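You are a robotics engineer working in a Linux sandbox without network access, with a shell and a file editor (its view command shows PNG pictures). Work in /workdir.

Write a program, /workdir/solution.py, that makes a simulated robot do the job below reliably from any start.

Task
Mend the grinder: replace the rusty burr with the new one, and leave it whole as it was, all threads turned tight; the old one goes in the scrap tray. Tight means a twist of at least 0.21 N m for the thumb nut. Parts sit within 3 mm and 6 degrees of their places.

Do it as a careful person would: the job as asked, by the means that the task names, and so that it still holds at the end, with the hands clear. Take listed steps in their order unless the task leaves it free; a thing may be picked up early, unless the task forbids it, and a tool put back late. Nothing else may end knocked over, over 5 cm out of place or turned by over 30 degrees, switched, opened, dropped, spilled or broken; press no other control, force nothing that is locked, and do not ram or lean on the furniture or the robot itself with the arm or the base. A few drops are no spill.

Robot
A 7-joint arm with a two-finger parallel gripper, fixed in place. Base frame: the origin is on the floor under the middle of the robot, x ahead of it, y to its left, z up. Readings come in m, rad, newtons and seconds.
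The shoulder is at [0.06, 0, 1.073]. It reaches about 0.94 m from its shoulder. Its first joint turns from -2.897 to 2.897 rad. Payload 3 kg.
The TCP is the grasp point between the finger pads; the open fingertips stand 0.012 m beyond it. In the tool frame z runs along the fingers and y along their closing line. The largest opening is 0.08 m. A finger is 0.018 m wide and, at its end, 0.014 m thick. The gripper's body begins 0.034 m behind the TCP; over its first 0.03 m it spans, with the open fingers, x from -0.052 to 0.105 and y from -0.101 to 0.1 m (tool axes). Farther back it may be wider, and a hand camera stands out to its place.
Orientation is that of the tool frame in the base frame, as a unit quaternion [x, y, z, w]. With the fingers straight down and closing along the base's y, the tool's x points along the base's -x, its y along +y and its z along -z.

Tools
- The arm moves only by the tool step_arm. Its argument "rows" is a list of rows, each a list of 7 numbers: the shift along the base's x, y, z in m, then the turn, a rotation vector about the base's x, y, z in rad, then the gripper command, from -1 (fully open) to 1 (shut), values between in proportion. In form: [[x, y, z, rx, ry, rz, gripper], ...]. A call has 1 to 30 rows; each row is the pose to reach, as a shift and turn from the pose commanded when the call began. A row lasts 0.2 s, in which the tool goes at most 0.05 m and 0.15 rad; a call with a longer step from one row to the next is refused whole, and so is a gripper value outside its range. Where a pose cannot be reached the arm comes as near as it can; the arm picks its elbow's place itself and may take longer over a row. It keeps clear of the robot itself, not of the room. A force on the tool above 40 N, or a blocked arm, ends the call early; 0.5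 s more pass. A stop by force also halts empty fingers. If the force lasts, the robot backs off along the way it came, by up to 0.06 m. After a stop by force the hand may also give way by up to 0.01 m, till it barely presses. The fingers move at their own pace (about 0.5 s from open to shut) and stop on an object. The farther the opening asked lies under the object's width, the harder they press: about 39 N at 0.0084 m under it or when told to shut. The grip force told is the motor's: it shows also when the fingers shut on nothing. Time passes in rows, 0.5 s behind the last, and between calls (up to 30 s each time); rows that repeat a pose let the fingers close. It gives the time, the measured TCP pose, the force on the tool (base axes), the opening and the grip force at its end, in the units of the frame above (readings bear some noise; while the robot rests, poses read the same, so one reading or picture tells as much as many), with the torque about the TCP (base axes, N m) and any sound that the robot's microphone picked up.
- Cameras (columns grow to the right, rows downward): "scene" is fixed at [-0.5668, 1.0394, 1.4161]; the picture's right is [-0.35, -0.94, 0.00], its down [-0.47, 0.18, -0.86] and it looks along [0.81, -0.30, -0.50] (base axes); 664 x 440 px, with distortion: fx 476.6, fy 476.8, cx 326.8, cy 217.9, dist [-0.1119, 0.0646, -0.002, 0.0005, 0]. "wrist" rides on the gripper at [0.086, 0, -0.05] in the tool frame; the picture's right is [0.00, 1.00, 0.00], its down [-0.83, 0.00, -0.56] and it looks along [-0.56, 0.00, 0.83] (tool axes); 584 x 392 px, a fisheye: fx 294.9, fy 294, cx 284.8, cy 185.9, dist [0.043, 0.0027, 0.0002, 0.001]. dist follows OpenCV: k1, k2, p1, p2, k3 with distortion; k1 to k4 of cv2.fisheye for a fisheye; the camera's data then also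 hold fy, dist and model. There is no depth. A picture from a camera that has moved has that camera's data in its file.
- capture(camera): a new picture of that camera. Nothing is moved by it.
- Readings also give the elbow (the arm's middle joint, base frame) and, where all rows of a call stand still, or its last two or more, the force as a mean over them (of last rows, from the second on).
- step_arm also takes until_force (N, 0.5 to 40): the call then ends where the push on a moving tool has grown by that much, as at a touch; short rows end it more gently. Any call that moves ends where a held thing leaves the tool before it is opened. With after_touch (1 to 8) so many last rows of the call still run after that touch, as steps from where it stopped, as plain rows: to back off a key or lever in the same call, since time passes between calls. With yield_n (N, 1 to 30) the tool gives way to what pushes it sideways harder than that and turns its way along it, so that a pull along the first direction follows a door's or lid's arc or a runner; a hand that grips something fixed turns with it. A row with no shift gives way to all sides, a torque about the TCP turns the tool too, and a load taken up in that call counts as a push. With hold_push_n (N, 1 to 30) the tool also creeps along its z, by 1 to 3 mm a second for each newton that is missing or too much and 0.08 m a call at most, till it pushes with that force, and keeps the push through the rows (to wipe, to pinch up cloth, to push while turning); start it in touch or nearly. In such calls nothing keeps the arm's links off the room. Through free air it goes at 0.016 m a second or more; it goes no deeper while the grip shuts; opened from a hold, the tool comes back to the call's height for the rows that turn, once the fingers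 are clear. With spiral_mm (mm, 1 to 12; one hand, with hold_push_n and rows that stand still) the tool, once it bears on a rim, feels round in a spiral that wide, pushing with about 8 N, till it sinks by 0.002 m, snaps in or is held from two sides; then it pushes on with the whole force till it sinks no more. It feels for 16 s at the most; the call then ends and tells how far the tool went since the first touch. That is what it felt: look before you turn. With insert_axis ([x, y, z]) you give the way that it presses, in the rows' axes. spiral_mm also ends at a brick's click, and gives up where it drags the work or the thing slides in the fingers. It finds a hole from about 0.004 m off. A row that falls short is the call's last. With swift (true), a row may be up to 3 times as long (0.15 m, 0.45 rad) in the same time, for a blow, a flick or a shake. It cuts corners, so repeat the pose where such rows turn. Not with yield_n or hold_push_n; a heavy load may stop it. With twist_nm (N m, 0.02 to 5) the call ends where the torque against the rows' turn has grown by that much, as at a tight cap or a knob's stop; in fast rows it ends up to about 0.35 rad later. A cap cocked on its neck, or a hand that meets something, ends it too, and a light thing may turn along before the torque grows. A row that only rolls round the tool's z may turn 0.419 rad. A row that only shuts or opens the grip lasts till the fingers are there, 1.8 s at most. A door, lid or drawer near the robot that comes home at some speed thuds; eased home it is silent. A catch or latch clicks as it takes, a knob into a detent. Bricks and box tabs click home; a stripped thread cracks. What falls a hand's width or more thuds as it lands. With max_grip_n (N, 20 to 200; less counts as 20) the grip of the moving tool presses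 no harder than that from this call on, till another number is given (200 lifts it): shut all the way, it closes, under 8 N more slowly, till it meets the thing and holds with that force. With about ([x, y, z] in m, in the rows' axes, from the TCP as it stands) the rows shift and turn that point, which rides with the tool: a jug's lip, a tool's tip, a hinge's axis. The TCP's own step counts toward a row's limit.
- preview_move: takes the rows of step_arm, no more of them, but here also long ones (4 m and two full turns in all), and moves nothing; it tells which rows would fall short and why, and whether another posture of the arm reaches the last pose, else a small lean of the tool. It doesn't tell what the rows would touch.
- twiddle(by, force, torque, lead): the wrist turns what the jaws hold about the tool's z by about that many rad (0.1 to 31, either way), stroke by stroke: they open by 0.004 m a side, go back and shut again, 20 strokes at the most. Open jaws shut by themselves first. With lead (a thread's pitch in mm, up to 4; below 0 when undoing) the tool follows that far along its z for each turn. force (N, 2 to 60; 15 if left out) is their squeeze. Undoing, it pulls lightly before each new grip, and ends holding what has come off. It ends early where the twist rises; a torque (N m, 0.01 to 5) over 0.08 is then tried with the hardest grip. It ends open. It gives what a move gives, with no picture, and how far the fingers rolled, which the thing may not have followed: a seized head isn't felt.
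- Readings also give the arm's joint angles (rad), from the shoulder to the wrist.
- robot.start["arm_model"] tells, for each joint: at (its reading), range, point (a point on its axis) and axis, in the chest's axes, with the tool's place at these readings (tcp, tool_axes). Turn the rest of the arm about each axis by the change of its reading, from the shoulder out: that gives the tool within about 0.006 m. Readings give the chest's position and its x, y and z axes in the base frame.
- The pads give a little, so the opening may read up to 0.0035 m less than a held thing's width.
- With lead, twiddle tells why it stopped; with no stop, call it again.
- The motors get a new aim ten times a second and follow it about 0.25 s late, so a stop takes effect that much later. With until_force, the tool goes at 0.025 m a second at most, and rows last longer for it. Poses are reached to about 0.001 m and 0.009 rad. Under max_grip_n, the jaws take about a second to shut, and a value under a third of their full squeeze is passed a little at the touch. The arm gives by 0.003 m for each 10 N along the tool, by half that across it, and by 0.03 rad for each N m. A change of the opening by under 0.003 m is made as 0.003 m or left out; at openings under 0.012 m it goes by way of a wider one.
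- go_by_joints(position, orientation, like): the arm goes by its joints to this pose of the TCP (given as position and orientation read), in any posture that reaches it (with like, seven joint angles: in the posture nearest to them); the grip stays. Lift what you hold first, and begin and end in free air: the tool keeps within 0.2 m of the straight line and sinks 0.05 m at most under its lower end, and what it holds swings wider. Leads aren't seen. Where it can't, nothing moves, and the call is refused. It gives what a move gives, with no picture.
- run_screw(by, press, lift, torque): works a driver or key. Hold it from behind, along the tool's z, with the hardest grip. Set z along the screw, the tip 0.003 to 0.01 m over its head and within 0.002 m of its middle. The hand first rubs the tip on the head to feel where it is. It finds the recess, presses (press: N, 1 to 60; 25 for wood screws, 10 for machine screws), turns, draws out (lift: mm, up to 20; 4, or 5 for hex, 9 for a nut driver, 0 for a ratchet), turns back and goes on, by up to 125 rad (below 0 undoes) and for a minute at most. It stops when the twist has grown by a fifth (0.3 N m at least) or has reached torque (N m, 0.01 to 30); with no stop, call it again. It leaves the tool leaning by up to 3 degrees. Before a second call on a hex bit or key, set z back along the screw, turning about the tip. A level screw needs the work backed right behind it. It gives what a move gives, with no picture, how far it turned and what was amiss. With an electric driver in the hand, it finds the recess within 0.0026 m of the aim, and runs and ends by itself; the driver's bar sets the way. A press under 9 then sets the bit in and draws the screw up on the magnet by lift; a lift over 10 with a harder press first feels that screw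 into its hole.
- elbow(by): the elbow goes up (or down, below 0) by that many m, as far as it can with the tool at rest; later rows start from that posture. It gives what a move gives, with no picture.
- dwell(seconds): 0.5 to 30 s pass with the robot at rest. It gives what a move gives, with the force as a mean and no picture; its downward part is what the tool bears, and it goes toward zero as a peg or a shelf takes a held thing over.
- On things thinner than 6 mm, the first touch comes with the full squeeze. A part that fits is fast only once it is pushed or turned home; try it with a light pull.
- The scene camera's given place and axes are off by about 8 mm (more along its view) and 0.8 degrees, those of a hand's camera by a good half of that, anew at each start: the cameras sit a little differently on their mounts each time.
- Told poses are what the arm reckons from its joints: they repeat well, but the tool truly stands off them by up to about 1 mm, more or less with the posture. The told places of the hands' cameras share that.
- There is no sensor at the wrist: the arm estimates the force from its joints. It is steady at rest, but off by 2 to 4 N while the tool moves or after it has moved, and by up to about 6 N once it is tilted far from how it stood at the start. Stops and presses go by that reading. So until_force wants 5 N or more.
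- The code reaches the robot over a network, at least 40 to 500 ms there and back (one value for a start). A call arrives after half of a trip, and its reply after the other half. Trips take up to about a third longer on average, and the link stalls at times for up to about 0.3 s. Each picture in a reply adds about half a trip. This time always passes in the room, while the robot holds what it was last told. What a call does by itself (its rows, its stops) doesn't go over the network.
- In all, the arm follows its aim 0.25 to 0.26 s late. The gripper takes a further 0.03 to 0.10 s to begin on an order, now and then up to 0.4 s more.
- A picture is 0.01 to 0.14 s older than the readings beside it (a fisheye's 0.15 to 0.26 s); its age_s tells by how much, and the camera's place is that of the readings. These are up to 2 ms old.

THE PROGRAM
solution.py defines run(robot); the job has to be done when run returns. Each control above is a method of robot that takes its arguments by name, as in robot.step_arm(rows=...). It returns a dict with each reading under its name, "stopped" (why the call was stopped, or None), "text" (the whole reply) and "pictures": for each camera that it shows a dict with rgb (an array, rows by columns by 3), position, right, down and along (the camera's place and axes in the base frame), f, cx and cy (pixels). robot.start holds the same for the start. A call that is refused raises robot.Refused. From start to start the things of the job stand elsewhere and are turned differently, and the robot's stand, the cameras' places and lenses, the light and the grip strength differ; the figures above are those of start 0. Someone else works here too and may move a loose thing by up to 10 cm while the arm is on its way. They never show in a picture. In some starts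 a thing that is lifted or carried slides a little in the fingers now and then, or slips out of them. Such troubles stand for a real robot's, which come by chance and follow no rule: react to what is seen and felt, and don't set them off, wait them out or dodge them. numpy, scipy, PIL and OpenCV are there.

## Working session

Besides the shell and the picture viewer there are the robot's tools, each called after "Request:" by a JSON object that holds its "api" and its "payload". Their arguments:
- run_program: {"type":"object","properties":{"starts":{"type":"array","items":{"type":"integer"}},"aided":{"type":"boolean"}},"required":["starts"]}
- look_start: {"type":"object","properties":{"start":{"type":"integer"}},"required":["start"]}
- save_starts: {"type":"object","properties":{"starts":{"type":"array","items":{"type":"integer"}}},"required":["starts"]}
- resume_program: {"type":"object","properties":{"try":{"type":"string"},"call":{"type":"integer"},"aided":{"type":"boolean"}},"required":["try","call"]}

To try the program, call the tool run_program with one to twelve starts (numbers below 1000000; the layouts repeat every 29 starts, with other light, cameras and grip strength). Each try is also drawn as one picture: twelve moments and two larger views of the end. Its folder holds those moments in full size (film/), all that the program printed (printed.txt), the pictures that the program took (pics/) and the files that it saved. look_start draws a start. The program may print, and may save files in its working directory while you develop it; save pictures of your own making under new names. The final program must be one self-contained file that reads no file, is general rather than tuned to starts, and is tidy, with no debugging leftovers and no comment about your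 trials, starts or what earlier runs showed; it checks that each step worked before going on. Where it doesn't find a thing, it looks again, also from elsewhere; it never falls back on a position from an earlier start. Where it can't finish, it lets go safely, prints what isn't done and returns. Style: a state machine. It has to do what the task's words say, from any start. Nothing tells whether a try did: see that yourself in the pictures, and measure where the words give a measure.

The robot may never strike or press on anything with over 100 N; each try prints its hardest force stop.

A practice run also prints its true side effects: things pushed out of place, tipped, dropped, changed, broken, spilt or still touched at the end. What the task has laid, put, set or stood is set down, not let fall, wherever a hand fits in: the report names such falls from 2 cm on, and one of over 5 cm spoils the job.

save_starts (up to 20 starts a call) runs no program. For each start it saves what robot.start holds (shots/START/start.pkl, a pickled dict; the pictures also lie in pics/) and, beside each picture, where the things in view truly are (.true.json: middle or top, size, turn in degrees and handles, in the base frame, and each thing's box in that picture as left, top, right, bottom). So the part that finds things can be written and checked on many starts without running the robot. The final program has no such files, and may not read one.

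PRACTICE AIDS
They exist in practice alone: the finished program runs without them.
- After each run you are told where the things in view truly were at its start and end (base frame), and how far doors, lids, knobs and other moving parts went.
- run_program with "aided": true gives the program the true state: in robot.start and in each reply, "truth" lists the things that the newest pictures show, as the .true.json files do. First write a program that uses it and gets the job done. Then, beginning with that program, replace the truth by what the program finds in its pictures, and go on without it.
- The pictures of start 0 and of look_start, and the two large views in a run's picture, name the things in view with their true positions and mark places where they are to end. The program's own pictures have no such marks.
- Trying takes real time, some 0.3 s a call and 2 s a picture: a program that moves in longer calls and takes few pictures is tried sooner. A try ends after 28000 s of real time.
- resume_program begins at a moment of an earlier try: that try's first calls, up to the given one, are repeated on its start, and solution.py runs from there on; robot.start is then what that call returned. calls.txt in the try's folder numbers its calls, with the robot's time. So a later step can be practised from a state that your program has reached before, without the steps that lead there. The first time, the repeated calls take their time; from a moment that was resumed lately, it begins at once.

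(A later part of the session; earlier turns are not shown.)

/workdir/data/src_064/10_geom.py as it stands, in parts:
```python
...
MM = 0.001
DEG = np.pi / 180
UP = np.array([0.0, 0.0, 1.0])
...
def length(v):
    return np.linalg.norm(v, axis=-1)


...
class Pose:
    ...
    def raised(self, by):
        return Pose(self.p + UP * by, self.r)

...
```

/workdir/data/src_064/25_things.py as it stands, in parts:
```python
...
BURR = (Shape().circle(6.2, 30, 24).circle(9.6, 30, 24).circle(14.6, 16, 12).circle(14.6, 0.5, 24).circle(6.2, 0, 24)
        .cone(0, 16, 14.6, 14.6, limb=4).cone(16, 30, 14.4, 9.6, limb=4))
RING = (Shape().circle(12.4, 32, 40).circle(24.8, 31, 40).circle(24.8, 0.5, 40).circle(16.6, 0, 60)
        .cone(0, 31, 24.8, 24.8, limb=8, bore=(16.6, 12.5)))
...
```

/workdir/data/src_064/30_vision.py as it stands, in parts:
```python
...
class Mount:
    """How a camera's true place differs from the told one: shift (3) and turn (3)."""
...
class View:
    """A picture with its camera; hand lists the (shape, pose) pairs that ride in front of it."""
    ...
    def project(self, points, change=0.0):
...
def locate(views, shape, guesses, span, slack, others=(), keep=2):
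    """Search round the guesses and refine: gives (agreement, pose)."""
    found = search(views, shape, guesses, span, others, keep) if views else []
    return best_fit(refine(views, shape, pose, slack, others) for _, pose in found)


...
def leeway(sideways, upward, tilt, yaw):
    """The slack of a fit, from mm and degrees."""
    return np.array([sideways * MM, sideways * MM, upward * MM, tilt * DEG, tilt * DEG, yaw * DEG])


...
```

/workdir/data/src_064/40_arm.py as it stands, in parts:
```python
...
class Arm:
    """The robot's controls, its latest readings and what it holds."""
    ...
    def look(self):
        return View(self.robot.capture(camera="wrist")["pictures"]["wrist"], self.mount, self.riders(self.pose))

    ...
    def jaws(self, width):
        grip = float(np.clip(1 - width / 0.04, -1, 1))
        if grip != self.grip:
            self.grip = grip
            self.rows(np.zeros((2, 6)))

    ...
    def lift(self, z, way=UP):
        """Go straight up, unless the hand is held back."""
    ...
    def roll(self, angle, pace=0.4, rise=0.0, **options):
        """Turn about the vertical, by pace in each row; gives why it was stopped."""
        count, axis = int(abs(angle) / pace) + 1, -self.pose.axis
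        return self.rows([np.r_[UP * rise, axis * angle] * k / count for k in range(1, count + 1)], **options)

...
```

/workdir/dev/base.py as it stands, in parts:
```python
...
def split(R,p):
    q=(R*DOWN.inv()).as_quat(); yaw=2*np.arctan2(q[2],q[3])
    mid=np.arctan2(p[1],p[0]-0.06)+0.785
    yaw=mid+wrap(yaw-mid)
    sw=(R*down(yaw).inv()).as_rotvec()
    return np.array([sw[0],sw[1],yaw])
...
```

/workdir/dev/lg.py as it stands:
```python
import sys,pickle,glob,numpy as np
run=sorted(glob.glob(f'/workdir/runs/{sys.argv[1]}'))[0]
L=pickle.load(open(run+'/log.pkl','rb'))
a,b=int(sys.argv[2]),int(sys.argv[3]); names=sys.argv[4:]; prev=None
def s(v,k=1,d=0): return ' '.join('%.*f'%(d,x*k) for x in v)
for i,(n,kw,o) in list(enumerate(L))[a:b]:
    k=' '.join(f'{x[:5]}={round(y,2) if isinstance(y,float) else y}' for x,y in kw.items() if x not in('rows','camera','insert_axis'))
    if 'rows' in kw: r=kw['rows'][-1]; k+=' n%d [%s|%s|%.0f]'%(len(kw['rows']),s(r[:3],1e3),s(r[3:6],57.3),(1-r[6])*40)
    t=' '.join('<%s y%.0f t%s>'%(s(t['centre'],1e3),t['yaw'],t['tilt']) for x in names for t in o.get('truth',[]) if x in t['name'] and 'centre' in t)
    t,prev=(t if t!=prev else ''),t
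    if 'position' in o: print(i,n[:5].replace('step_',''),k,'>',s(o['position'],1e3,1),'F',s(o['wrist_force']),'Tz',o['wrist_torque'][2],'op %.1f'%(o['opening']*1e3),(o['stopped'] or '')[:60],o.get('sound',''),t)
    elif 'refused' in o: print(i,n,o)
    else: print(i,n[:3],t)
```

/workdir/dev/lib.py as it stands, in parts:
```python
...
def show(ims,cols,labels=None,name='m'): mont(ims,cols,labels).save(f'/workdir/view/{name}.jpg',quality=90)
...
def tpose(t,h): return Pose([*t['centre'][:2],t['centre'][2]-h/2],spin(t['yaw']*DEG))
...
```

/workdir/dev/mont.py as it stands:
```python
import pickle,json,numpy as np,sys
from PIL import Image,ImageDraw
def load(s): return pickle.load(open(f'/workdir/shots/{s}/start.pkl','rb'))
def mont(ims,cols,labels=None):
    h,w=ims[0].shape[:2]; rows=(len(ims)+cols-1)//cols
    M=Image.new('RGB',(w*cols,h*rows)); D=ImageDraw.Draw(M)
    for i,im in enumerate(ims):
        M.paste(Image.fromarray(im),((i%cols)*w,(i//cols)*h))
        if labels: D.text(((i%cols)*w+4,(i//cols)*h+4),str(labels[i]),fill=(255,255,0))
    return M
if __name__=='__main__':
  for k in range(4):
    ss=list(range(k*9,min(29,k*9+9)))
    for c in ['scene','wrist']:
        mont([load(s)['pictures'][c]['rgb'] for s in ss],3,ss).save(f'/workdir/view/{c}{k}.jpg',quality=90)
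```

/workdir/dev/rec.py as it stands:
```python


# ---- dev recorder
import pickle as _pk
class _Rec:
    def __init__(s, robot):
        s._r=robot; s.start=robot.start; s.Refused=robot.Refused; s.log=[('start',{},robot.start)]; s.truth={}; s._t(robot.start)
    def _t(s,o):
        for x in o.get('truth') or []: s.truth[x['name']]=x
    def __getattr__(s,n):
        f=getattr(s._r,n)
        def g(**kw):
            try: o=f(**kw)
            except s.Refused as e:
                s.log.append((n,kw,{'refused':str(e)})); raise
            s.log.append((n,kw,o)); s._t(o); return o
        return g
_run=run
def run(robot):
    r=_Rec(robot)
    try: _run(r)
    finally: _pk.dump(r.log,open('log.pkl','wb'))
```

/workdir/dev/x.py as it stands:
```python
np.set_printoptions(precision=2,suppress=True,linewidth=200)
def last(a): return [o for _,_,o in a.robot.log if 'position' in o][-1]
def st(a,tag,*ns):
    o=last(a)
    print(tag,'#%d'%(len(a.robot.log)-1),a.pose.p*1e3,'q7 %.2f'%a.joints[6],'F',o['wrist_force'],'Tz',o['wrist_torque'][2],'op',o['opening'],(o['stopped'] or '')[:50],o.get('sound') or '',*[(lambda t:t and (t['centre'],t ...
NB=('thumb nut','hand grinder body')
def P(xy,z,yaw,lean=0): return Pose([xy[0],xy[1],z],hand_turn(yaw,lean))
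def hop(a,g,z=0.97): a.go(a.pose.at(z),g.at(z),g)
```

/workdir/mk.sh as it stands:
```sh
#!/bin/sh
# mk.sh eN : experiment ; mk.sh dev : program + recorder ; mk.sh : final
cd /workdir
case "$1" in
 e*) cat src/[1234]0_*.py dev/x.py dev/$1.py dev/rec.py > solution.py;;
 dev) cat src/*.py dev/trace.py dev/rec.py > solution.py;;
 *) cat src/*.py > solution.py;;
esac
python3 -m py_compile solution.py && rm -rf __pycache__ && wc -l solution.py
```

View /workdir/runs/064_start120/film.png

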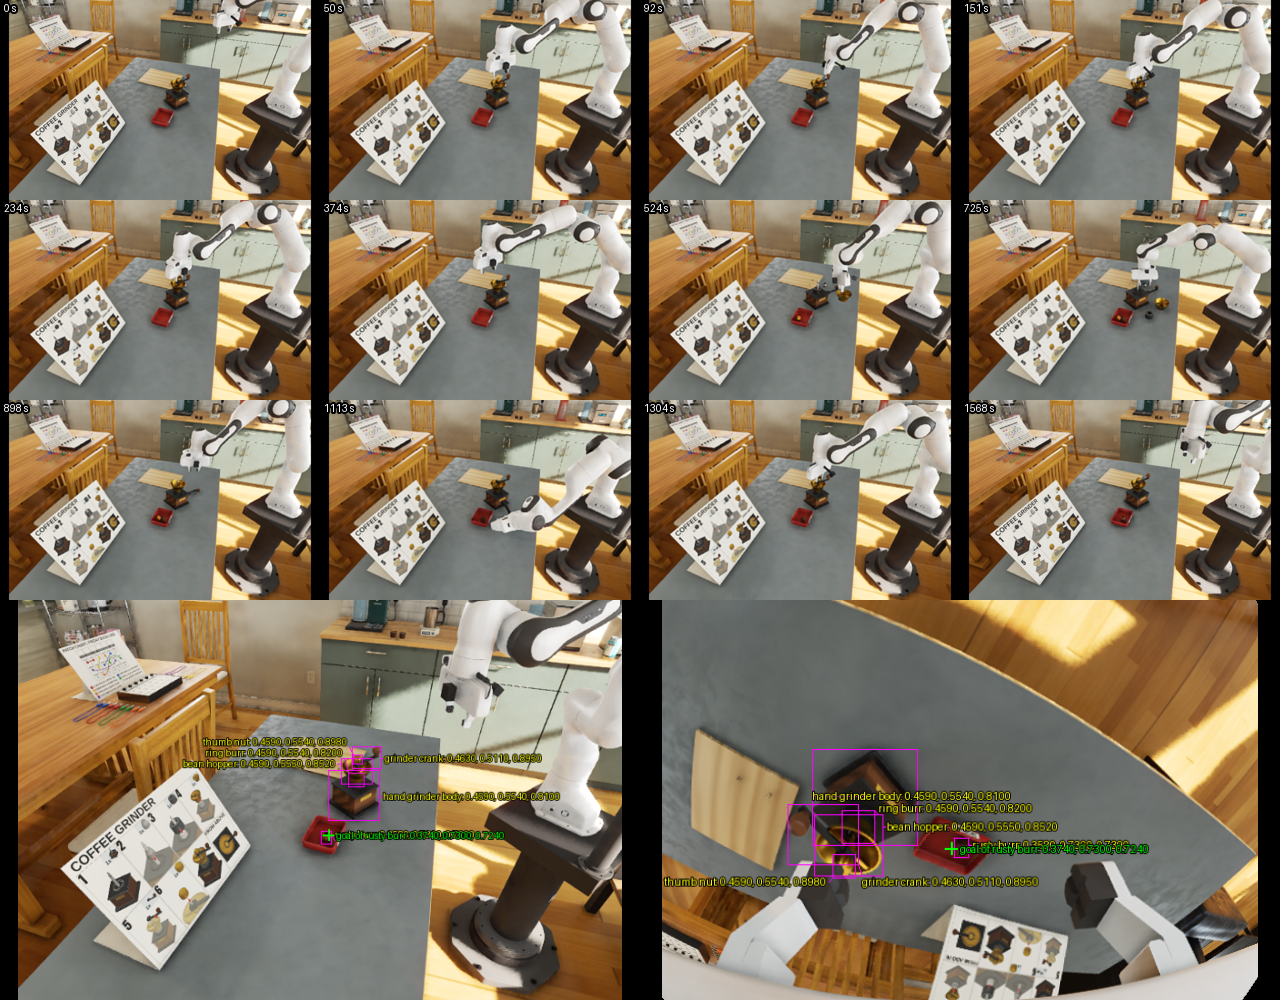

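```bash
cd /workdir && grep -v "s step_arm$\|s capture$" runs/064_start123/calls.txt | head; ls runs/064_start123/pics | head -8; for r in runs/064*; do echo -n "$r $(ls $r/pics/*.png | wc -l); "; done; cat runs/064_start123/pics/$(ls runs/064_start123/pics | grep json | tail -1) | head -c 600
```

```text
2 4.7 s go_by_joints
000_scene.json
000_scene.png
000_wrist.json
000_wrist.png
005_wrist.json
005_wrist.png
007_wrist.json
007_wrist.png
runs/064_start116 62; runs/064_start117 62; runs/064_start118 62; runs/064_start119 67; runs/064_start120 119; runs/064_start121 159; runs/064_start122 68; runs/064_start123 62; runs/064_start124 68; runs/064_start125 62; runs/064_start126 62; runs/064_start127 78; {"position": [0.2661, 0.6344, 0.9056], "right": [-0.8304, -0.5571, -0.0028], "down": [-0.4617, 0.6853, 0.5632], "along": [-0.3119, 0.469, -0.8263], "f": 294.9, "cx": 284.8, "cy": 185.9, "fy": 294.0, "dist": [0.043, 0.0027, 0.0002, 0.001], "model": "fisheye", "age_s": 0.197}
```

```bash
cd /workdir && cat > dev/seen.py <<'E'
exec(open('/workdir/dev/lib.py').read())
import json
from PIL import Image
ims=[];lab=[]
for r in sorted(glob.glob('/workdir/runs/%s*'%sys.argv[1])):
    s=int(r.split('start')[1]); t=json.load(open(f'/workdir/shots/{s%29}/pics/000_scene.true.json')); t=t if isinstance(t,list) else t.get('things',t)
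    b=tpose([x for x in t if 'body' in x['name']][0],.18); best=None
    for f in sorted(glob.glob(r+'/pics/*wrist.png'),key=lambda f:int(f.split('/')[-1].split('_')[0]))[25:]:
        p=json.load(open(f[:-3]+'json')); d=b.p+UP*.1-p['position']
        if length(d)>.2 or d@p['along']/length(d)<.97: continue
        p['rgb']=np.array(Image.open(f)); v=View(p,Mount(),[])
        fit,pose=locate([v],BURR,[b.raised(.084+k*MM) for k in(-6,0,6)],.02,leeway(5,5,1,1))
        ring=locate([v],RING,[b.raised(.084+k*MM) for k in(-6,0,6)],.02,leeway(5,5,1,1))[0]
        if fit>.45 and fit>ring+.05: best=(v,pose,f)
    if not best: print(s,'none'); continue
    v,pose,f=best; c=v.project(pose(BURR.middle)).astype(int)
    ims.append(cv2.resize((255*(v.rgb/255)**.7).astype(np.uint8)[max(c[1]-70,0):c[1]+70,c[0]-70:c[0]+70],(280,280),interpolation=cv2.INTER_CUBIC)); lab.append(f'{s} {f[-13:-10]}')
show(ims,6,lab)
E
python3 dev/seen.py 064; ./mk.sh dev
```

```text
2068 solution.py
```

View /workdir/view/m.jpg

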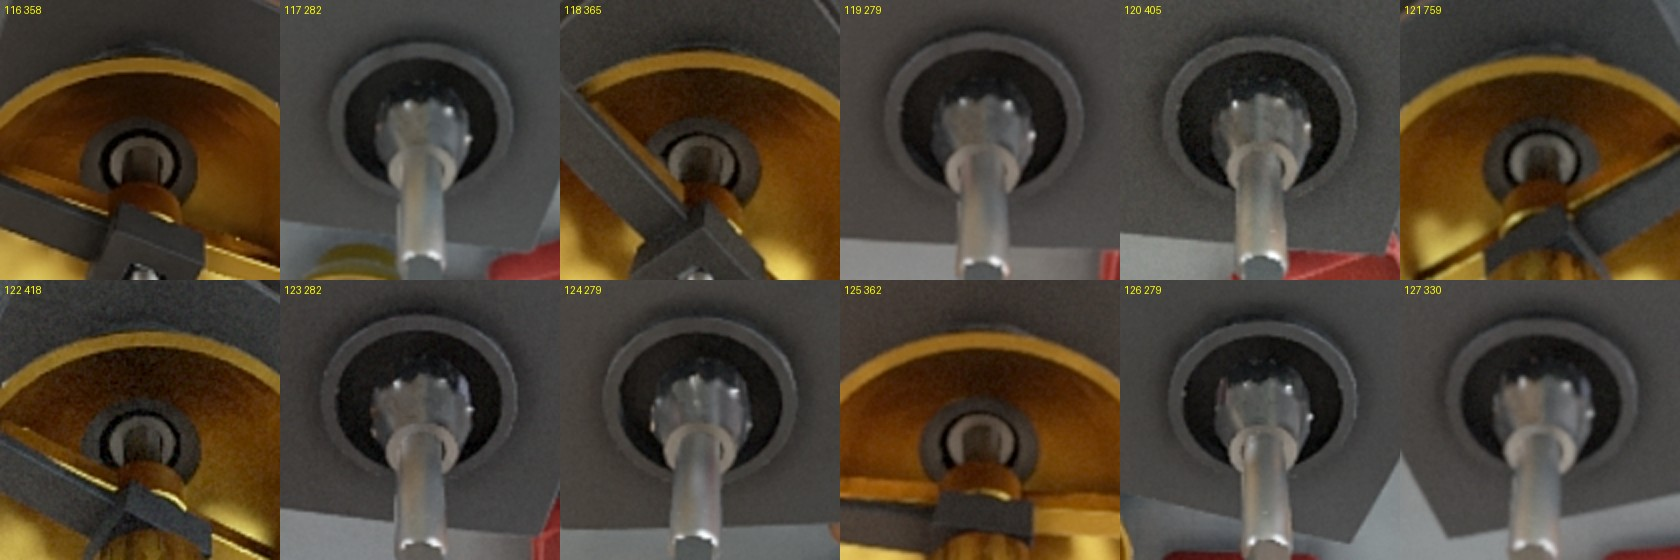

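Request:
{"api": "run_program", "payload": {"starts": [123,115], "aided": true}}

```text
start 123: the program ran to its end; ended at 833 s after 428 calls; force stops 0; side effects: none; picture: runs/065_start123/film.png
truly, at the start (base frame, m): hand grinder body middle [0.372, 0.6, 0.81], turned -82.0 degrees; new burr middle [0.4, 0.417, 0.743], turned 127.0 degrees; ring burr middle [0.372, 0.6, 0.82], turned -82.0 degrees; bean hopper middle [0.372, 0.6, 0.852], turned -82.0 degrees; grinder crank middle [0.378, 0.557, 0.895], turned -82.0 degrees; thumb nut middle [0.372, 0.6, 0.898], turned -82.0 degrees; rusty burr middle [0.372, 0.6, 0.819], turned -82.0 degrees; mill scrap top [0.209, 0.727, 0.724], turned -65.0 degrees; grinder parts board middle [0.568, 0.452, 0.73], turned -40.0 degrees; scrap tray middle [0.209, 0.727, 0.734], turned -65.0 degrees
truly, at the end (base frame, m): hand grinder body middle [0.372, 0.6, 0.81], turned -82.0 degrees; ring burr middle [0.371, 0.6, 0.82], turned -82.0 degrees; bean hopper middle [0.372, 0.601, 0.852], turned -81.0 degrees; grinder crank middle [0.377, 0.558, 0.895], turned -83.0 degrees; thumb nut middle [0.372, 0.6, 0.898], turned -15.0 degrees; rusty burr middle [0.204, 0.728, 0.739], turned -39.0 degrees; mill scrap top [0.209, 0.727, 0.724], turned -65.0 degrees
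the thumb nut is tight at 0.35 N m
the grinder is mended, and the rusty burr is in the scrap tray

start 115: the program ran to its end; ended at 998 s after 525 calls; force stops 0; side effects: none; picture: runs/065_start115/film.png
truly, at the start (base frame, m): hand grinder body middle [0.352, 0.741, 0.81], turned 30.0 degrees; new burr middle [0.503, 0.579, 0.743], turned -155.0 degrees; ring burr middle [0.352, 0.741, 0.82], turned 30.0 degrees; bean hopper middle [0.352, 0.741, 0.852], turned 30.0 degrees; grinder crank middle [0.389, 0.763, 0.895], turned 30.0 degrees; thumb nut middle [0.352, 0.741, 0.898], turned 30.0 degrees; rusty burr middle [0.352, 0.741, 0.819], turned 30.0 degrees; mill scrap top [0.082, 0.762, 0.724], turned -63.0 degrees
truly, at the end (base frame, m): hand grinder body middle [0.352, 0.74, 0.81], turned 11.0 degrees; new burr middle [0.353, 0.74, 0.819], turned 60.0 degrees; ring burr middle [0.353, 0.74, 0.82], turned 10.0 degrees; bean hopper middle [0.353, 0.74, 0.852], turned 12.0 degrees; grinder crank middle [0.395, 0.746, 0.895], turned 9.0 degrees; thumb nut middle [0.352, 0.74, 0.898], turned -108.0 degrees; rusty burr middle [0.079, 0.761, 0.739], turned 46.0 degrees; mill scrap top [0.082, 0.762, 0.724], turned -63.0 degrees
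the thumb nut is tight at 0.35 N m
the thumb nut is tight at 0.47 N m
the grinder is mended, and the rusty burr is in the scrap tray
```

```bash
cd /workdir && tail -32 runs/065_start115/trace.txt | cut -c1-130; python3 dev/lg.py 065_start115 385 512 "grinder body" | cut -c1-170 | grep -v "n2 \[0 0 0|0 0 0|\(16\|38\)\] > [^<]*$" | tail -90
```

```text
#341 fit == done t 671
#345 follow_body 0.70 [351.8 742.2 720. ] 31.1 | err [-0.2  0.2 -0. ] 0.1
#360 nut_stroke 1 11 proud 4.0
#368 nut_twist -0.03
#372 nut_stroke 1 33 proud 3.8
#380 nut_twist 0.00
#384 nut_stroke 1 124 proud 3.5
#392 nut_twist 0.01
#400 nut_stroke 1 79 proud 2.5
#408 nut_twist -0.01
#428 nut_stroke 1 106 proud 0.1
#436 nut_twist -0.11
#444 nut_stroke 1 49 proud 0.0
#452 nut_twist 0.35
#453 tighten == done t 877
#460 crank_skew -6.8 fit 0.31 body 0.26 [349.8 737.7 720. ] 27.1 | err [-1.2 -7.3 -0. ] 8.1 true [19.0, 17.0]
#460 check == done t 886
#464 follow_body 0.66 [351.1 745.5 720. ] 19.6 | err [ 0.1  0.5 -0. ] 0.6
#473 follow_body 0.71 [352.  744.8 720. ] 19.5 | err [-0.  -0.2 -0. ] -1.5
#480 straighten == done t 919
#484 follow_body 0.62 [352.1 745.1 720. ] 20.1 | err [ 0.1  0.1 -0. ] -0.9
#490 nut_stroke 1 89 proud 0.0
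#497 nut_twist 0.30
#501 nut_stroke 1 9 proud 0.0
#504 nut_twist 0.47
#505 tighten == done t 956
#512 crank_skew -3.1 fit 0.43 body 0.40 [351.1 737.2 720. ] 14.3 | err [-0.9 -2.8 -0. ] 3.3 true [11.0, 9.0]
#519 feel_nut_top 0.9069
#523 follow_tray 0.66
#523 follow_part rusty burr True 0.77 [ 79.2 761.  739.2] tilt 0.2 | err [0.2 0.  0.2] tilt 0
#523 check == done t 988
#525 finish == done t 998
404   n1 [0 0 0|-0 -0 -9|16] > 351.5 741.6 906.3 F 0 -0 -1 Tz -0.11 op 26.9   
405   n1 [0 0 0|-0 -0 -9|16] > 351.5 741.6 906.3 F -1 -3 -1 Tz -0.02 op 26.9   
406   n1 [0 0 0|-0 -0 -9|16] > 351.4 741.6 906.3 F -2 -2 -1 Tz -0.03 op 26.9   
407   n1 [0 0 0|-0 -0 -9|16] > 351.4 741.6 906.3 F -4 -6 -0 Tz 0.18 op 26.9   
408   n2 [0 0 0|0 0 0|46] > 351.3 741.5 906.2 F -1 -1 -1 Tz 0.19 op 45.8   
410   n7 [-0 -0 -0|1 1 142|38] > 351.7 741.3 906.6 F 0 0 0 Tz 0.04 op 37.9   
412  twist=0.25 n29 [-0 -0 -0|-1 -0 -180|16] > 351.4 741.9 906.1 F 0 -2 -1 Tz 0.15 op 27.1   
414   n8 [-0 -0 -1|0 -0 180|38] > 352.0 741.7 906.0 F 0 -0 0 Tz 0.06 op 38.2   
416  twist=0.25 n29 [-0 -0 -0|0 2 -180|16] > 351.6 741.9 904.3 F -3 -4 0 Tz -0.12 op 26.9   
418   n8 [0 0 1|-1 -2 180|38] > 352.2 741.6 905.2 F -1 -1 -1 Tz 0.01 op 37.9   
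420  twist=0.25 n29 [-0 -0 -0|1 2 -180|16] > 351.7 741.8 904.9 F -2 0 -1 Tz -0.08 op 26.9   
422   n8 [-0 -0 -0|-1 -2 180|38] > 351.6 742.2 904.8 F -0 -1 -1 Tz -0.09 op 37.9   
424  twist=0.25 n29 [-0 -0 -0|2 1 -180|16] > 351.6 741.7 904.1 F -4 -4 0 Tz 0.15 op 26.9   
426   n8 [0 0 0|-2 0 180|38] > 352.1 741.8 905.0 F 0 -1 -0 Tz 0.02 op 37.9   
428  twist=0.25 n29 [-0 -0 -0|1 -1 -180|16] > 351.9 741.7 903.9 F -0 -0 1 Tz -0.01 op 26.9 stopped in row 19: the torque grew by the amount asked; the   
429   n1 [0 0 0|0 -0 -9|16] > 351.8 741.7 903.9 F -1 -1 0 Tz -0.12 op 26.9   
430   n1 [0 0 0|0 -0 -9|16] > 351.8 741.7 903.9 F -2 -2 -1 Tz -0.09 op 26.9   
431   n1 [0 0 0|0 -0 -9|16] > 351.8 741.7 903.9 F 0 -2 -1 Tz 0.11 op 26.9   
432   n1 [0 0 0|-0 -0 -9|16] > 351.8 741.7 903.8 F 0 0 0 Tz -0.02 op 26.9   
433   n1 [0 0 0|-0 -0 -9|16] > 351.8 741.7 903.8 F 1 -1 0 Tz -0.03 op 26.9   
434   n1 [0 0 0|-0 -0 -9|16] > 351.7 741.7 903.8 F -0 -0 -1 Tz -0.15 op 26.9   
435   n1 [0 0 0|-0 -0 -9|16] > 351.7 741.7 903.8 F 1 2 -1 Tz -0.07 op 26.9   
436   n2 [0 0 0|0 0 0|46] > 351.6 741.8 903.8 F 1 0 -1 Tz -0.07 op 45.8   
438   n8 [0 0 0|-0 2 169|38] > 352.0 741.7 904.5 F 1 -1 -2 Tz 0.01 op 37.9   
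440  twist=0.25 n29 [-0 -0 -0|0 -3 -180|16] > 351.9 742.0 904.2 F -0 -2 2 Tz 0.04 op 27.4   
442   n8 [0 0 1|0 3 180|38] > 351.6 742.0 905.2 F 0 -1 -1 Tz 0.0 op 38.4   
444  twist=0.25 n29 [-0 -0 -0|-1 -4 -180|16] > 350.8 742.4 904.4 F -2 -5 -0 Tz -0.14 op 27.4 stopped in row 9: the torque grew by the amount asked; the c  <351 742 810 y3
445   n1 [0 0 0|-0 -0 -9|16] > 349.5 743.1 904.3 F -1 -2 -1 Tz 0.34 op 27.4   <350 743 810 y28 t0>
446   n1 [0 0 0|-0 -0 -9|16] > 349.8 743.3 904.4 F -4 -6 1 Tz 0.29 op 27.4   
447   n1 [0 0 0|-0 -0 -9|16] > 349.7 743.0 904.3 F -4 -4 -0 Tz 0.13 op 27.4   <349 743 810 y28 t0>
448   n1 [0 0 0|-0 -0 -9|16] > 350.0 742.5 904.2 F -4 -5 -2 Tz -0.06 op 26.9   
449   n1 [0 0 0|-0 -0 -9|16] > 348.4 743.0 904.3 F -3 -5 3 Tz 0.31 op 26.6   <347 744 810 y26 t0>
450   n1 [0 0 0|-0 -0 -9|16] > 350.0 744.8 904.4 F 0 6 -1 Tz 0.29 op 26.6   <349 747 810 y22 t0>
451   n1 [0 0 0|-0 -0 -9|16] > 351.8 743.1 904.0 F 2 2 1 Tz 0.41 op 26.6   <351 745 810 y19 t0>
452   n2 [0 0 0|0 0 0|46] > 351.1 742.4 904.0 F 0 -1 -2 Tz -0.1 op 45.6   
453  until=11 n5 [0 0 43|0 0 0|46] > 351.0 742.4 947.0 F 0 -1 0 Tz 0.12 op 45.6   
454   n2 [0 0 0|0 0 0|80] > 351.1 742.3 947.0 F 0 -1 0 Tz 0.12 op 79.7   
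455   n4 [34 -20 0|0 -1 6|80] > 384.3 722.8 947.6 F -0 -0 -2 Tz 0.07 op 79.7   
456   n4 [2 4 53|0 -0 -0|80] > 386.6 724.9 999.4 F 0 -0 -1 Tz 0.13 op 79.7   
457 cap 
458   n10 [-30 -1 0|-0 0 -57|80] > 357.1 724.9 1000.6 F 2 -0 -1 Tz 0.01 op 79.7   
459   n3 [-1 -1 -0|0 -0 0|80] > 356.7 723.6 999.6 F 1 -1 -0 Tz 0.04 op 79.7   
460 cap 
461   n2 [0 0 0|0 0 0|46] > 356.4 723.8 1000.0 F 0 -1 -0 Tz 0.04 op 45.6   
462   n10 [-7 14 -50|-0 -0 46|46] > 349.1 737.1 949.3 F 0 -0 -0 Tz 0.06 op 45.6   
463   n3 [1 1 1|0 0 0|46] > 350.5 737.5 950.3 F -1 -2 1 Tz 0.05 op 45.6   
464 cap 
465   n3 [1 8 -20|0 -0 0|46] > 351.1 745.6 930.4 F -0 -1 -0 Tz 0.0 op 45.6   
466  until=7 n11 [-0 -0 -26|0 0 0|46] > 351.3 745.8 904.2 F 0 -1 1 Tz 0.03 op 45.6   
468   n12 [0 0 0|0 -0 100|16] > 350.9 744.6 904.5 F -2 -10 1 Tz -0.05 op 26.6   <352 745 810 y21 t0>
469   n2 [0 0 0|0 0 0|60] > 350.9 744.5 904.4 F -0 -1 0 Tz -0.08 op 59.8   
470  until=11 n5 [0 0 43|0 0 0|60] > 351.4 746.1 946.4 F -0 -1 -2 Tz -0.12 op 59.8   
471   n6 [77 26 0|10 -21 -14|60] > 427.3 772.0 946.8 F -1 -0 -2 Tz 0.0 op 59.8   
472   n3 [2 1 8|0 0 0|60] > 430.1 773.0 954.5 F -0 0 -2 Tz 0.01 op 59.8   
473 cap 
474   n3 [-0 -1 -20|-0 -0 -0|60] > 429.6 772.1 933.8 F -0 -1 -1 Tz 0.22 op 59.8   
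475   n2 [0 0 0|-0 0 -0|60] > 429.9 772.0 935.3 F -0 -1 -2 Tz 0.17 op 59.8   
476  until=7 n12 [-0 -0 -31|0 0 0|60] > 430.3 772.3 904.4 F 1 0 -1 Tz 0.29 op 59.8   
477   n2 [0 0 0|0 0 0|37] > 430.2 772.3 904.4 F 1 0 -1 Tz 0.29 op 36.7   
478   n2 [0 0 0|0 0 0|27] > 430.2 772.3 904.4 F 1 0 -1 Tz 0.28 op 26.6   
479   n2 [0 0 0|0 0 0|60] > 430.2 772.3 904.4 F 1 0 -1 Tz 0.28 op 59.8   
480  until=11 n5 [0 0 43|0 0 0|60] > 430.6 772.5 947.0 F -1 -0 -3 Tz -0.04 op 59.8   
481   n2 [0 0 0|0 0 0|46] > 430.7 772.5 947.0 F -1 -0 -3 Tz -0.04 op 45.6   
482   n14 [-79 -28 0|10 23 -85|46] > 351.8 744.7 947.2 F 0 -2 0 Tz -0.05 op 45.6   
483   n3 [0 0 3|0 -0 0|46] > 351.6 745.4 950.1 F -0 -1 -0 Tz -0.14 op 45.6   
484 cap 
485   n3 [0 -0 -20|-0 -0 0|46] > 352.1 744.8 929.6 F 0 -1 -0 Tz 0.01 op 45.6   
486  until=7 n11 [-0 -0 -26|0 0 0|46] > 352.4 744.5 904.5 F 0 0 0 Tz 0.04 op 45.6   
488   n6 [-0 -0 -1|-1 -0 117|38] > 352.3 744.3 903.0 F 0 -1 -0 Tz 0.08 op 37.7   
490  twist=0.25 n29 [-0 -0 -0|3 -1 -180|16] > 352.5 744.1 904.3 F 1 -0 3 Tz -0.29 op 26.9 stopped in row 16: the torque grew by the amount asked; the   <353 744 810 y21 t
491   n1 [0 0 0|0 -0 -9|16] > 352.0 744.3 904.2 F -0 1 -0 Tz 0.29 op 27.1   <353 743 810 y20 t0>
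492   n1 [0 0 0|0 -0 -9|16] > 352.5 744.8 904.1 F 1 3 -2 Tz 0.31 op 27.4   <355 743 810 y19 t0>
493   n1 [0 0 0|0 -0 -9|16] > 354.9 744.1 904.2 F 5 4 0 Tz 0.16 op 27.4   <357 741 810 y16 t0>
494   n1 [0 0 0|0 -0 -9|16] > 353.5 744.9 904.5 F 5 6 0 Tz 0.16 op 26.9   <356 740 811 y16 t1>
495   n1 [0 0 0|0 -0 -9|16] > 354.6 743.8 904.0 F 5 0 -1 Tz 0.4 op 26.9   <356 738 810 y13 t0>
496   n1 [0 0 0|0 -0 -9|16] > 354.5 744.1 904.5 F 5 0 -2 Tz 0.32 op 27.6   <356 737 810 y13 t0>
497   n2 [0 0 0|0 0 0|46] > 353.9 743.5 904.7 F 1 -1 0 Tz 0.02 op 46.3   
499   n7 [-0 -0 -1|-3 -0 142|38] > 353.4 743.1 903.3 F 0 -3 0 Tz -0.03 op 38.9   
500   n2 [0 0 0|0 0 0|16] > 357.0 741.7 902.9 F 5 -5 -1 Tz -0.13 op 27.4   <356 739 810 y13 t0>
501  twist=0.25 n29 [-0 -0 -0|4 1 -180|16] > 355.5 742.8 902.4 F -3 -5 1 Tz 0.01 op 26.9 stopped in row 3: the torque grew by the amount asked; the c  <353 740 810 y11 t0
502   n1 [0 0 0|0 0 -9|16] > 355.9 742.3 902.4 F -2 1 1 Tz 0.63 op 26.9   
503   n1 [0 0 0|0 0 -9|16] > 356.3 741.9 902.4 F -4 -4 -1 Tz 0.66 op 26.9   <352 740 810 y11 t0>
504   n2 [0 0 0|0 0 0|46] > 356.3 742.0 902.4 F -1 -0 -0 Tz 0.19 op 45.8   
505  until=11 n5 [0 0 45|0 0 0|46] > 357.7 741.8 947.6 F -1 -1 -2 Tz -0.15 op 45.8   
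506   n2 [0 0 0|0 0 0|80] > 357.0 742.4 947.7 F -0 -2 -0 Tz -0.17 op 79.7   
507   n13 [30 -21 0|1 1 -80|80] > 386.5 721.8 947.6 F 1 -1 1 Tz -0.07 op 79.7   
508   n4 [2 4 53|0 0 0|80] > 388.0 724.0 1000.5 F -1 -0 -0 Tz 0.1 op 79.7   
509 cap 
510   n10 [-30 -1 -0|-0 -0 -58|80] > 359.1 724.1 1000.4 F 2 -1 -1 Tz -0.01 op 79.7   
511   n3 [-1 -1 -0|0 -0 0|80] > 358.9 723.3 1000.3 F -0 -1 -0 Tz -0.15 op 79.7   
```

```bash
cd /workdir && sed -n '434,444p' runs/065_start115/calls.txt; python3 - <<'E'
import pickle
L=pickle.load(open('/workdir/runs/065_start115/log.pkl','rb'))
print([(i,L[i][2].get('t')) for i in range(440,445)])
E
cat > dev/e91.py <<'E'
def run(robot):
    a=Arm(robot); B='hand grinder body'
    def S(tag):
        o=last(a); T=a.robot.truth
        print(tag,a.pose.p*1e3,'F',o['wrist_force'],'Tz',o['wrist_torque'][2],o['opening'],(o['stopped'] or '')[:18],o.get('sound') or '',[(T[n]['yaw'],T[n]['tilt']) for n in(B,'grinder crank','thumb nut') if n in T])
    a.grip=1-.038/.04; S('start')
    a.jaws(.016); S('pinch')
    a.roll(0,rise=-.0025); S('press')
    a.roll(-np.pi,.11,-.0005,twist_nm=.25); S('stroke')
    for k in range(7): a.roll(-9*DEG); S('step')
    a.jaws(.046); S('open'); a.lift(.94); a.look(); S('up')
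E
./mk.sh e91
```

```text
434 848.2 s step_arm
435 849.4 s step_arm
436 859.4 s step_arm
437 860.7 s step_arm
438 863.0 s step_arm
439 864.2 s step_arm
440 867.5 s step_arm
441 868.3 s step_arm
442 869.1 s step_arm
443 870.0 s step_arm
444 870.8 s step_arm
[(440, 859.4), (441, 860.7), (442, 863.0), (443, 864.2), (444, 867.5)]
781 solution.py
```

Request:
{"api": "resume_program", "payload": {"try": "065_start115", "call": 438, "aided": true}}

```text
start 115: the simulator could not run this start; take another
```

```bash
cd /workdir && cat mk.sh && wc -l src/* && diff -r src data/src_064 && echo same; ls runs | tail -20
```

```text
#!/bin/sh
# mk.sh eN : experiment ; mk.sh dev : program + recorder ; mk.sh : final
cd /workdir
case "$1" in
 e*) cat src/[1234]0_*.py dev/x.py dev/$1.py dev/rec.py > solution.py;;
 dev) cat src/*.py dev/trace.py dev/rec.py > solution.py;;
 *) cat src/*.py > solution.py;;
esac
python3 -m py_compile solution.py && rm -rf __pycache__ && wc -l solution.py
  130 src/10_geom.py
  134 src/20_shapes.py
   38 src/25_things.py
  253 src/30_vision.py
  114 src/35_site.py
  223 src/40_arm.py
  393 src/50_bench.py
  303 src/60_skills.py
  403 src/70_job.py
 1991 total
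same
062_start115
063_start1011
063_start115
063_start2954
063_start9
064_start116
064_start117
064_start118
064_start119
064_start120
064_start121
064_start122
064_start123
064_start124
064_start125
064_start126
064_start127
065_start115
065_start123
066_start115
```

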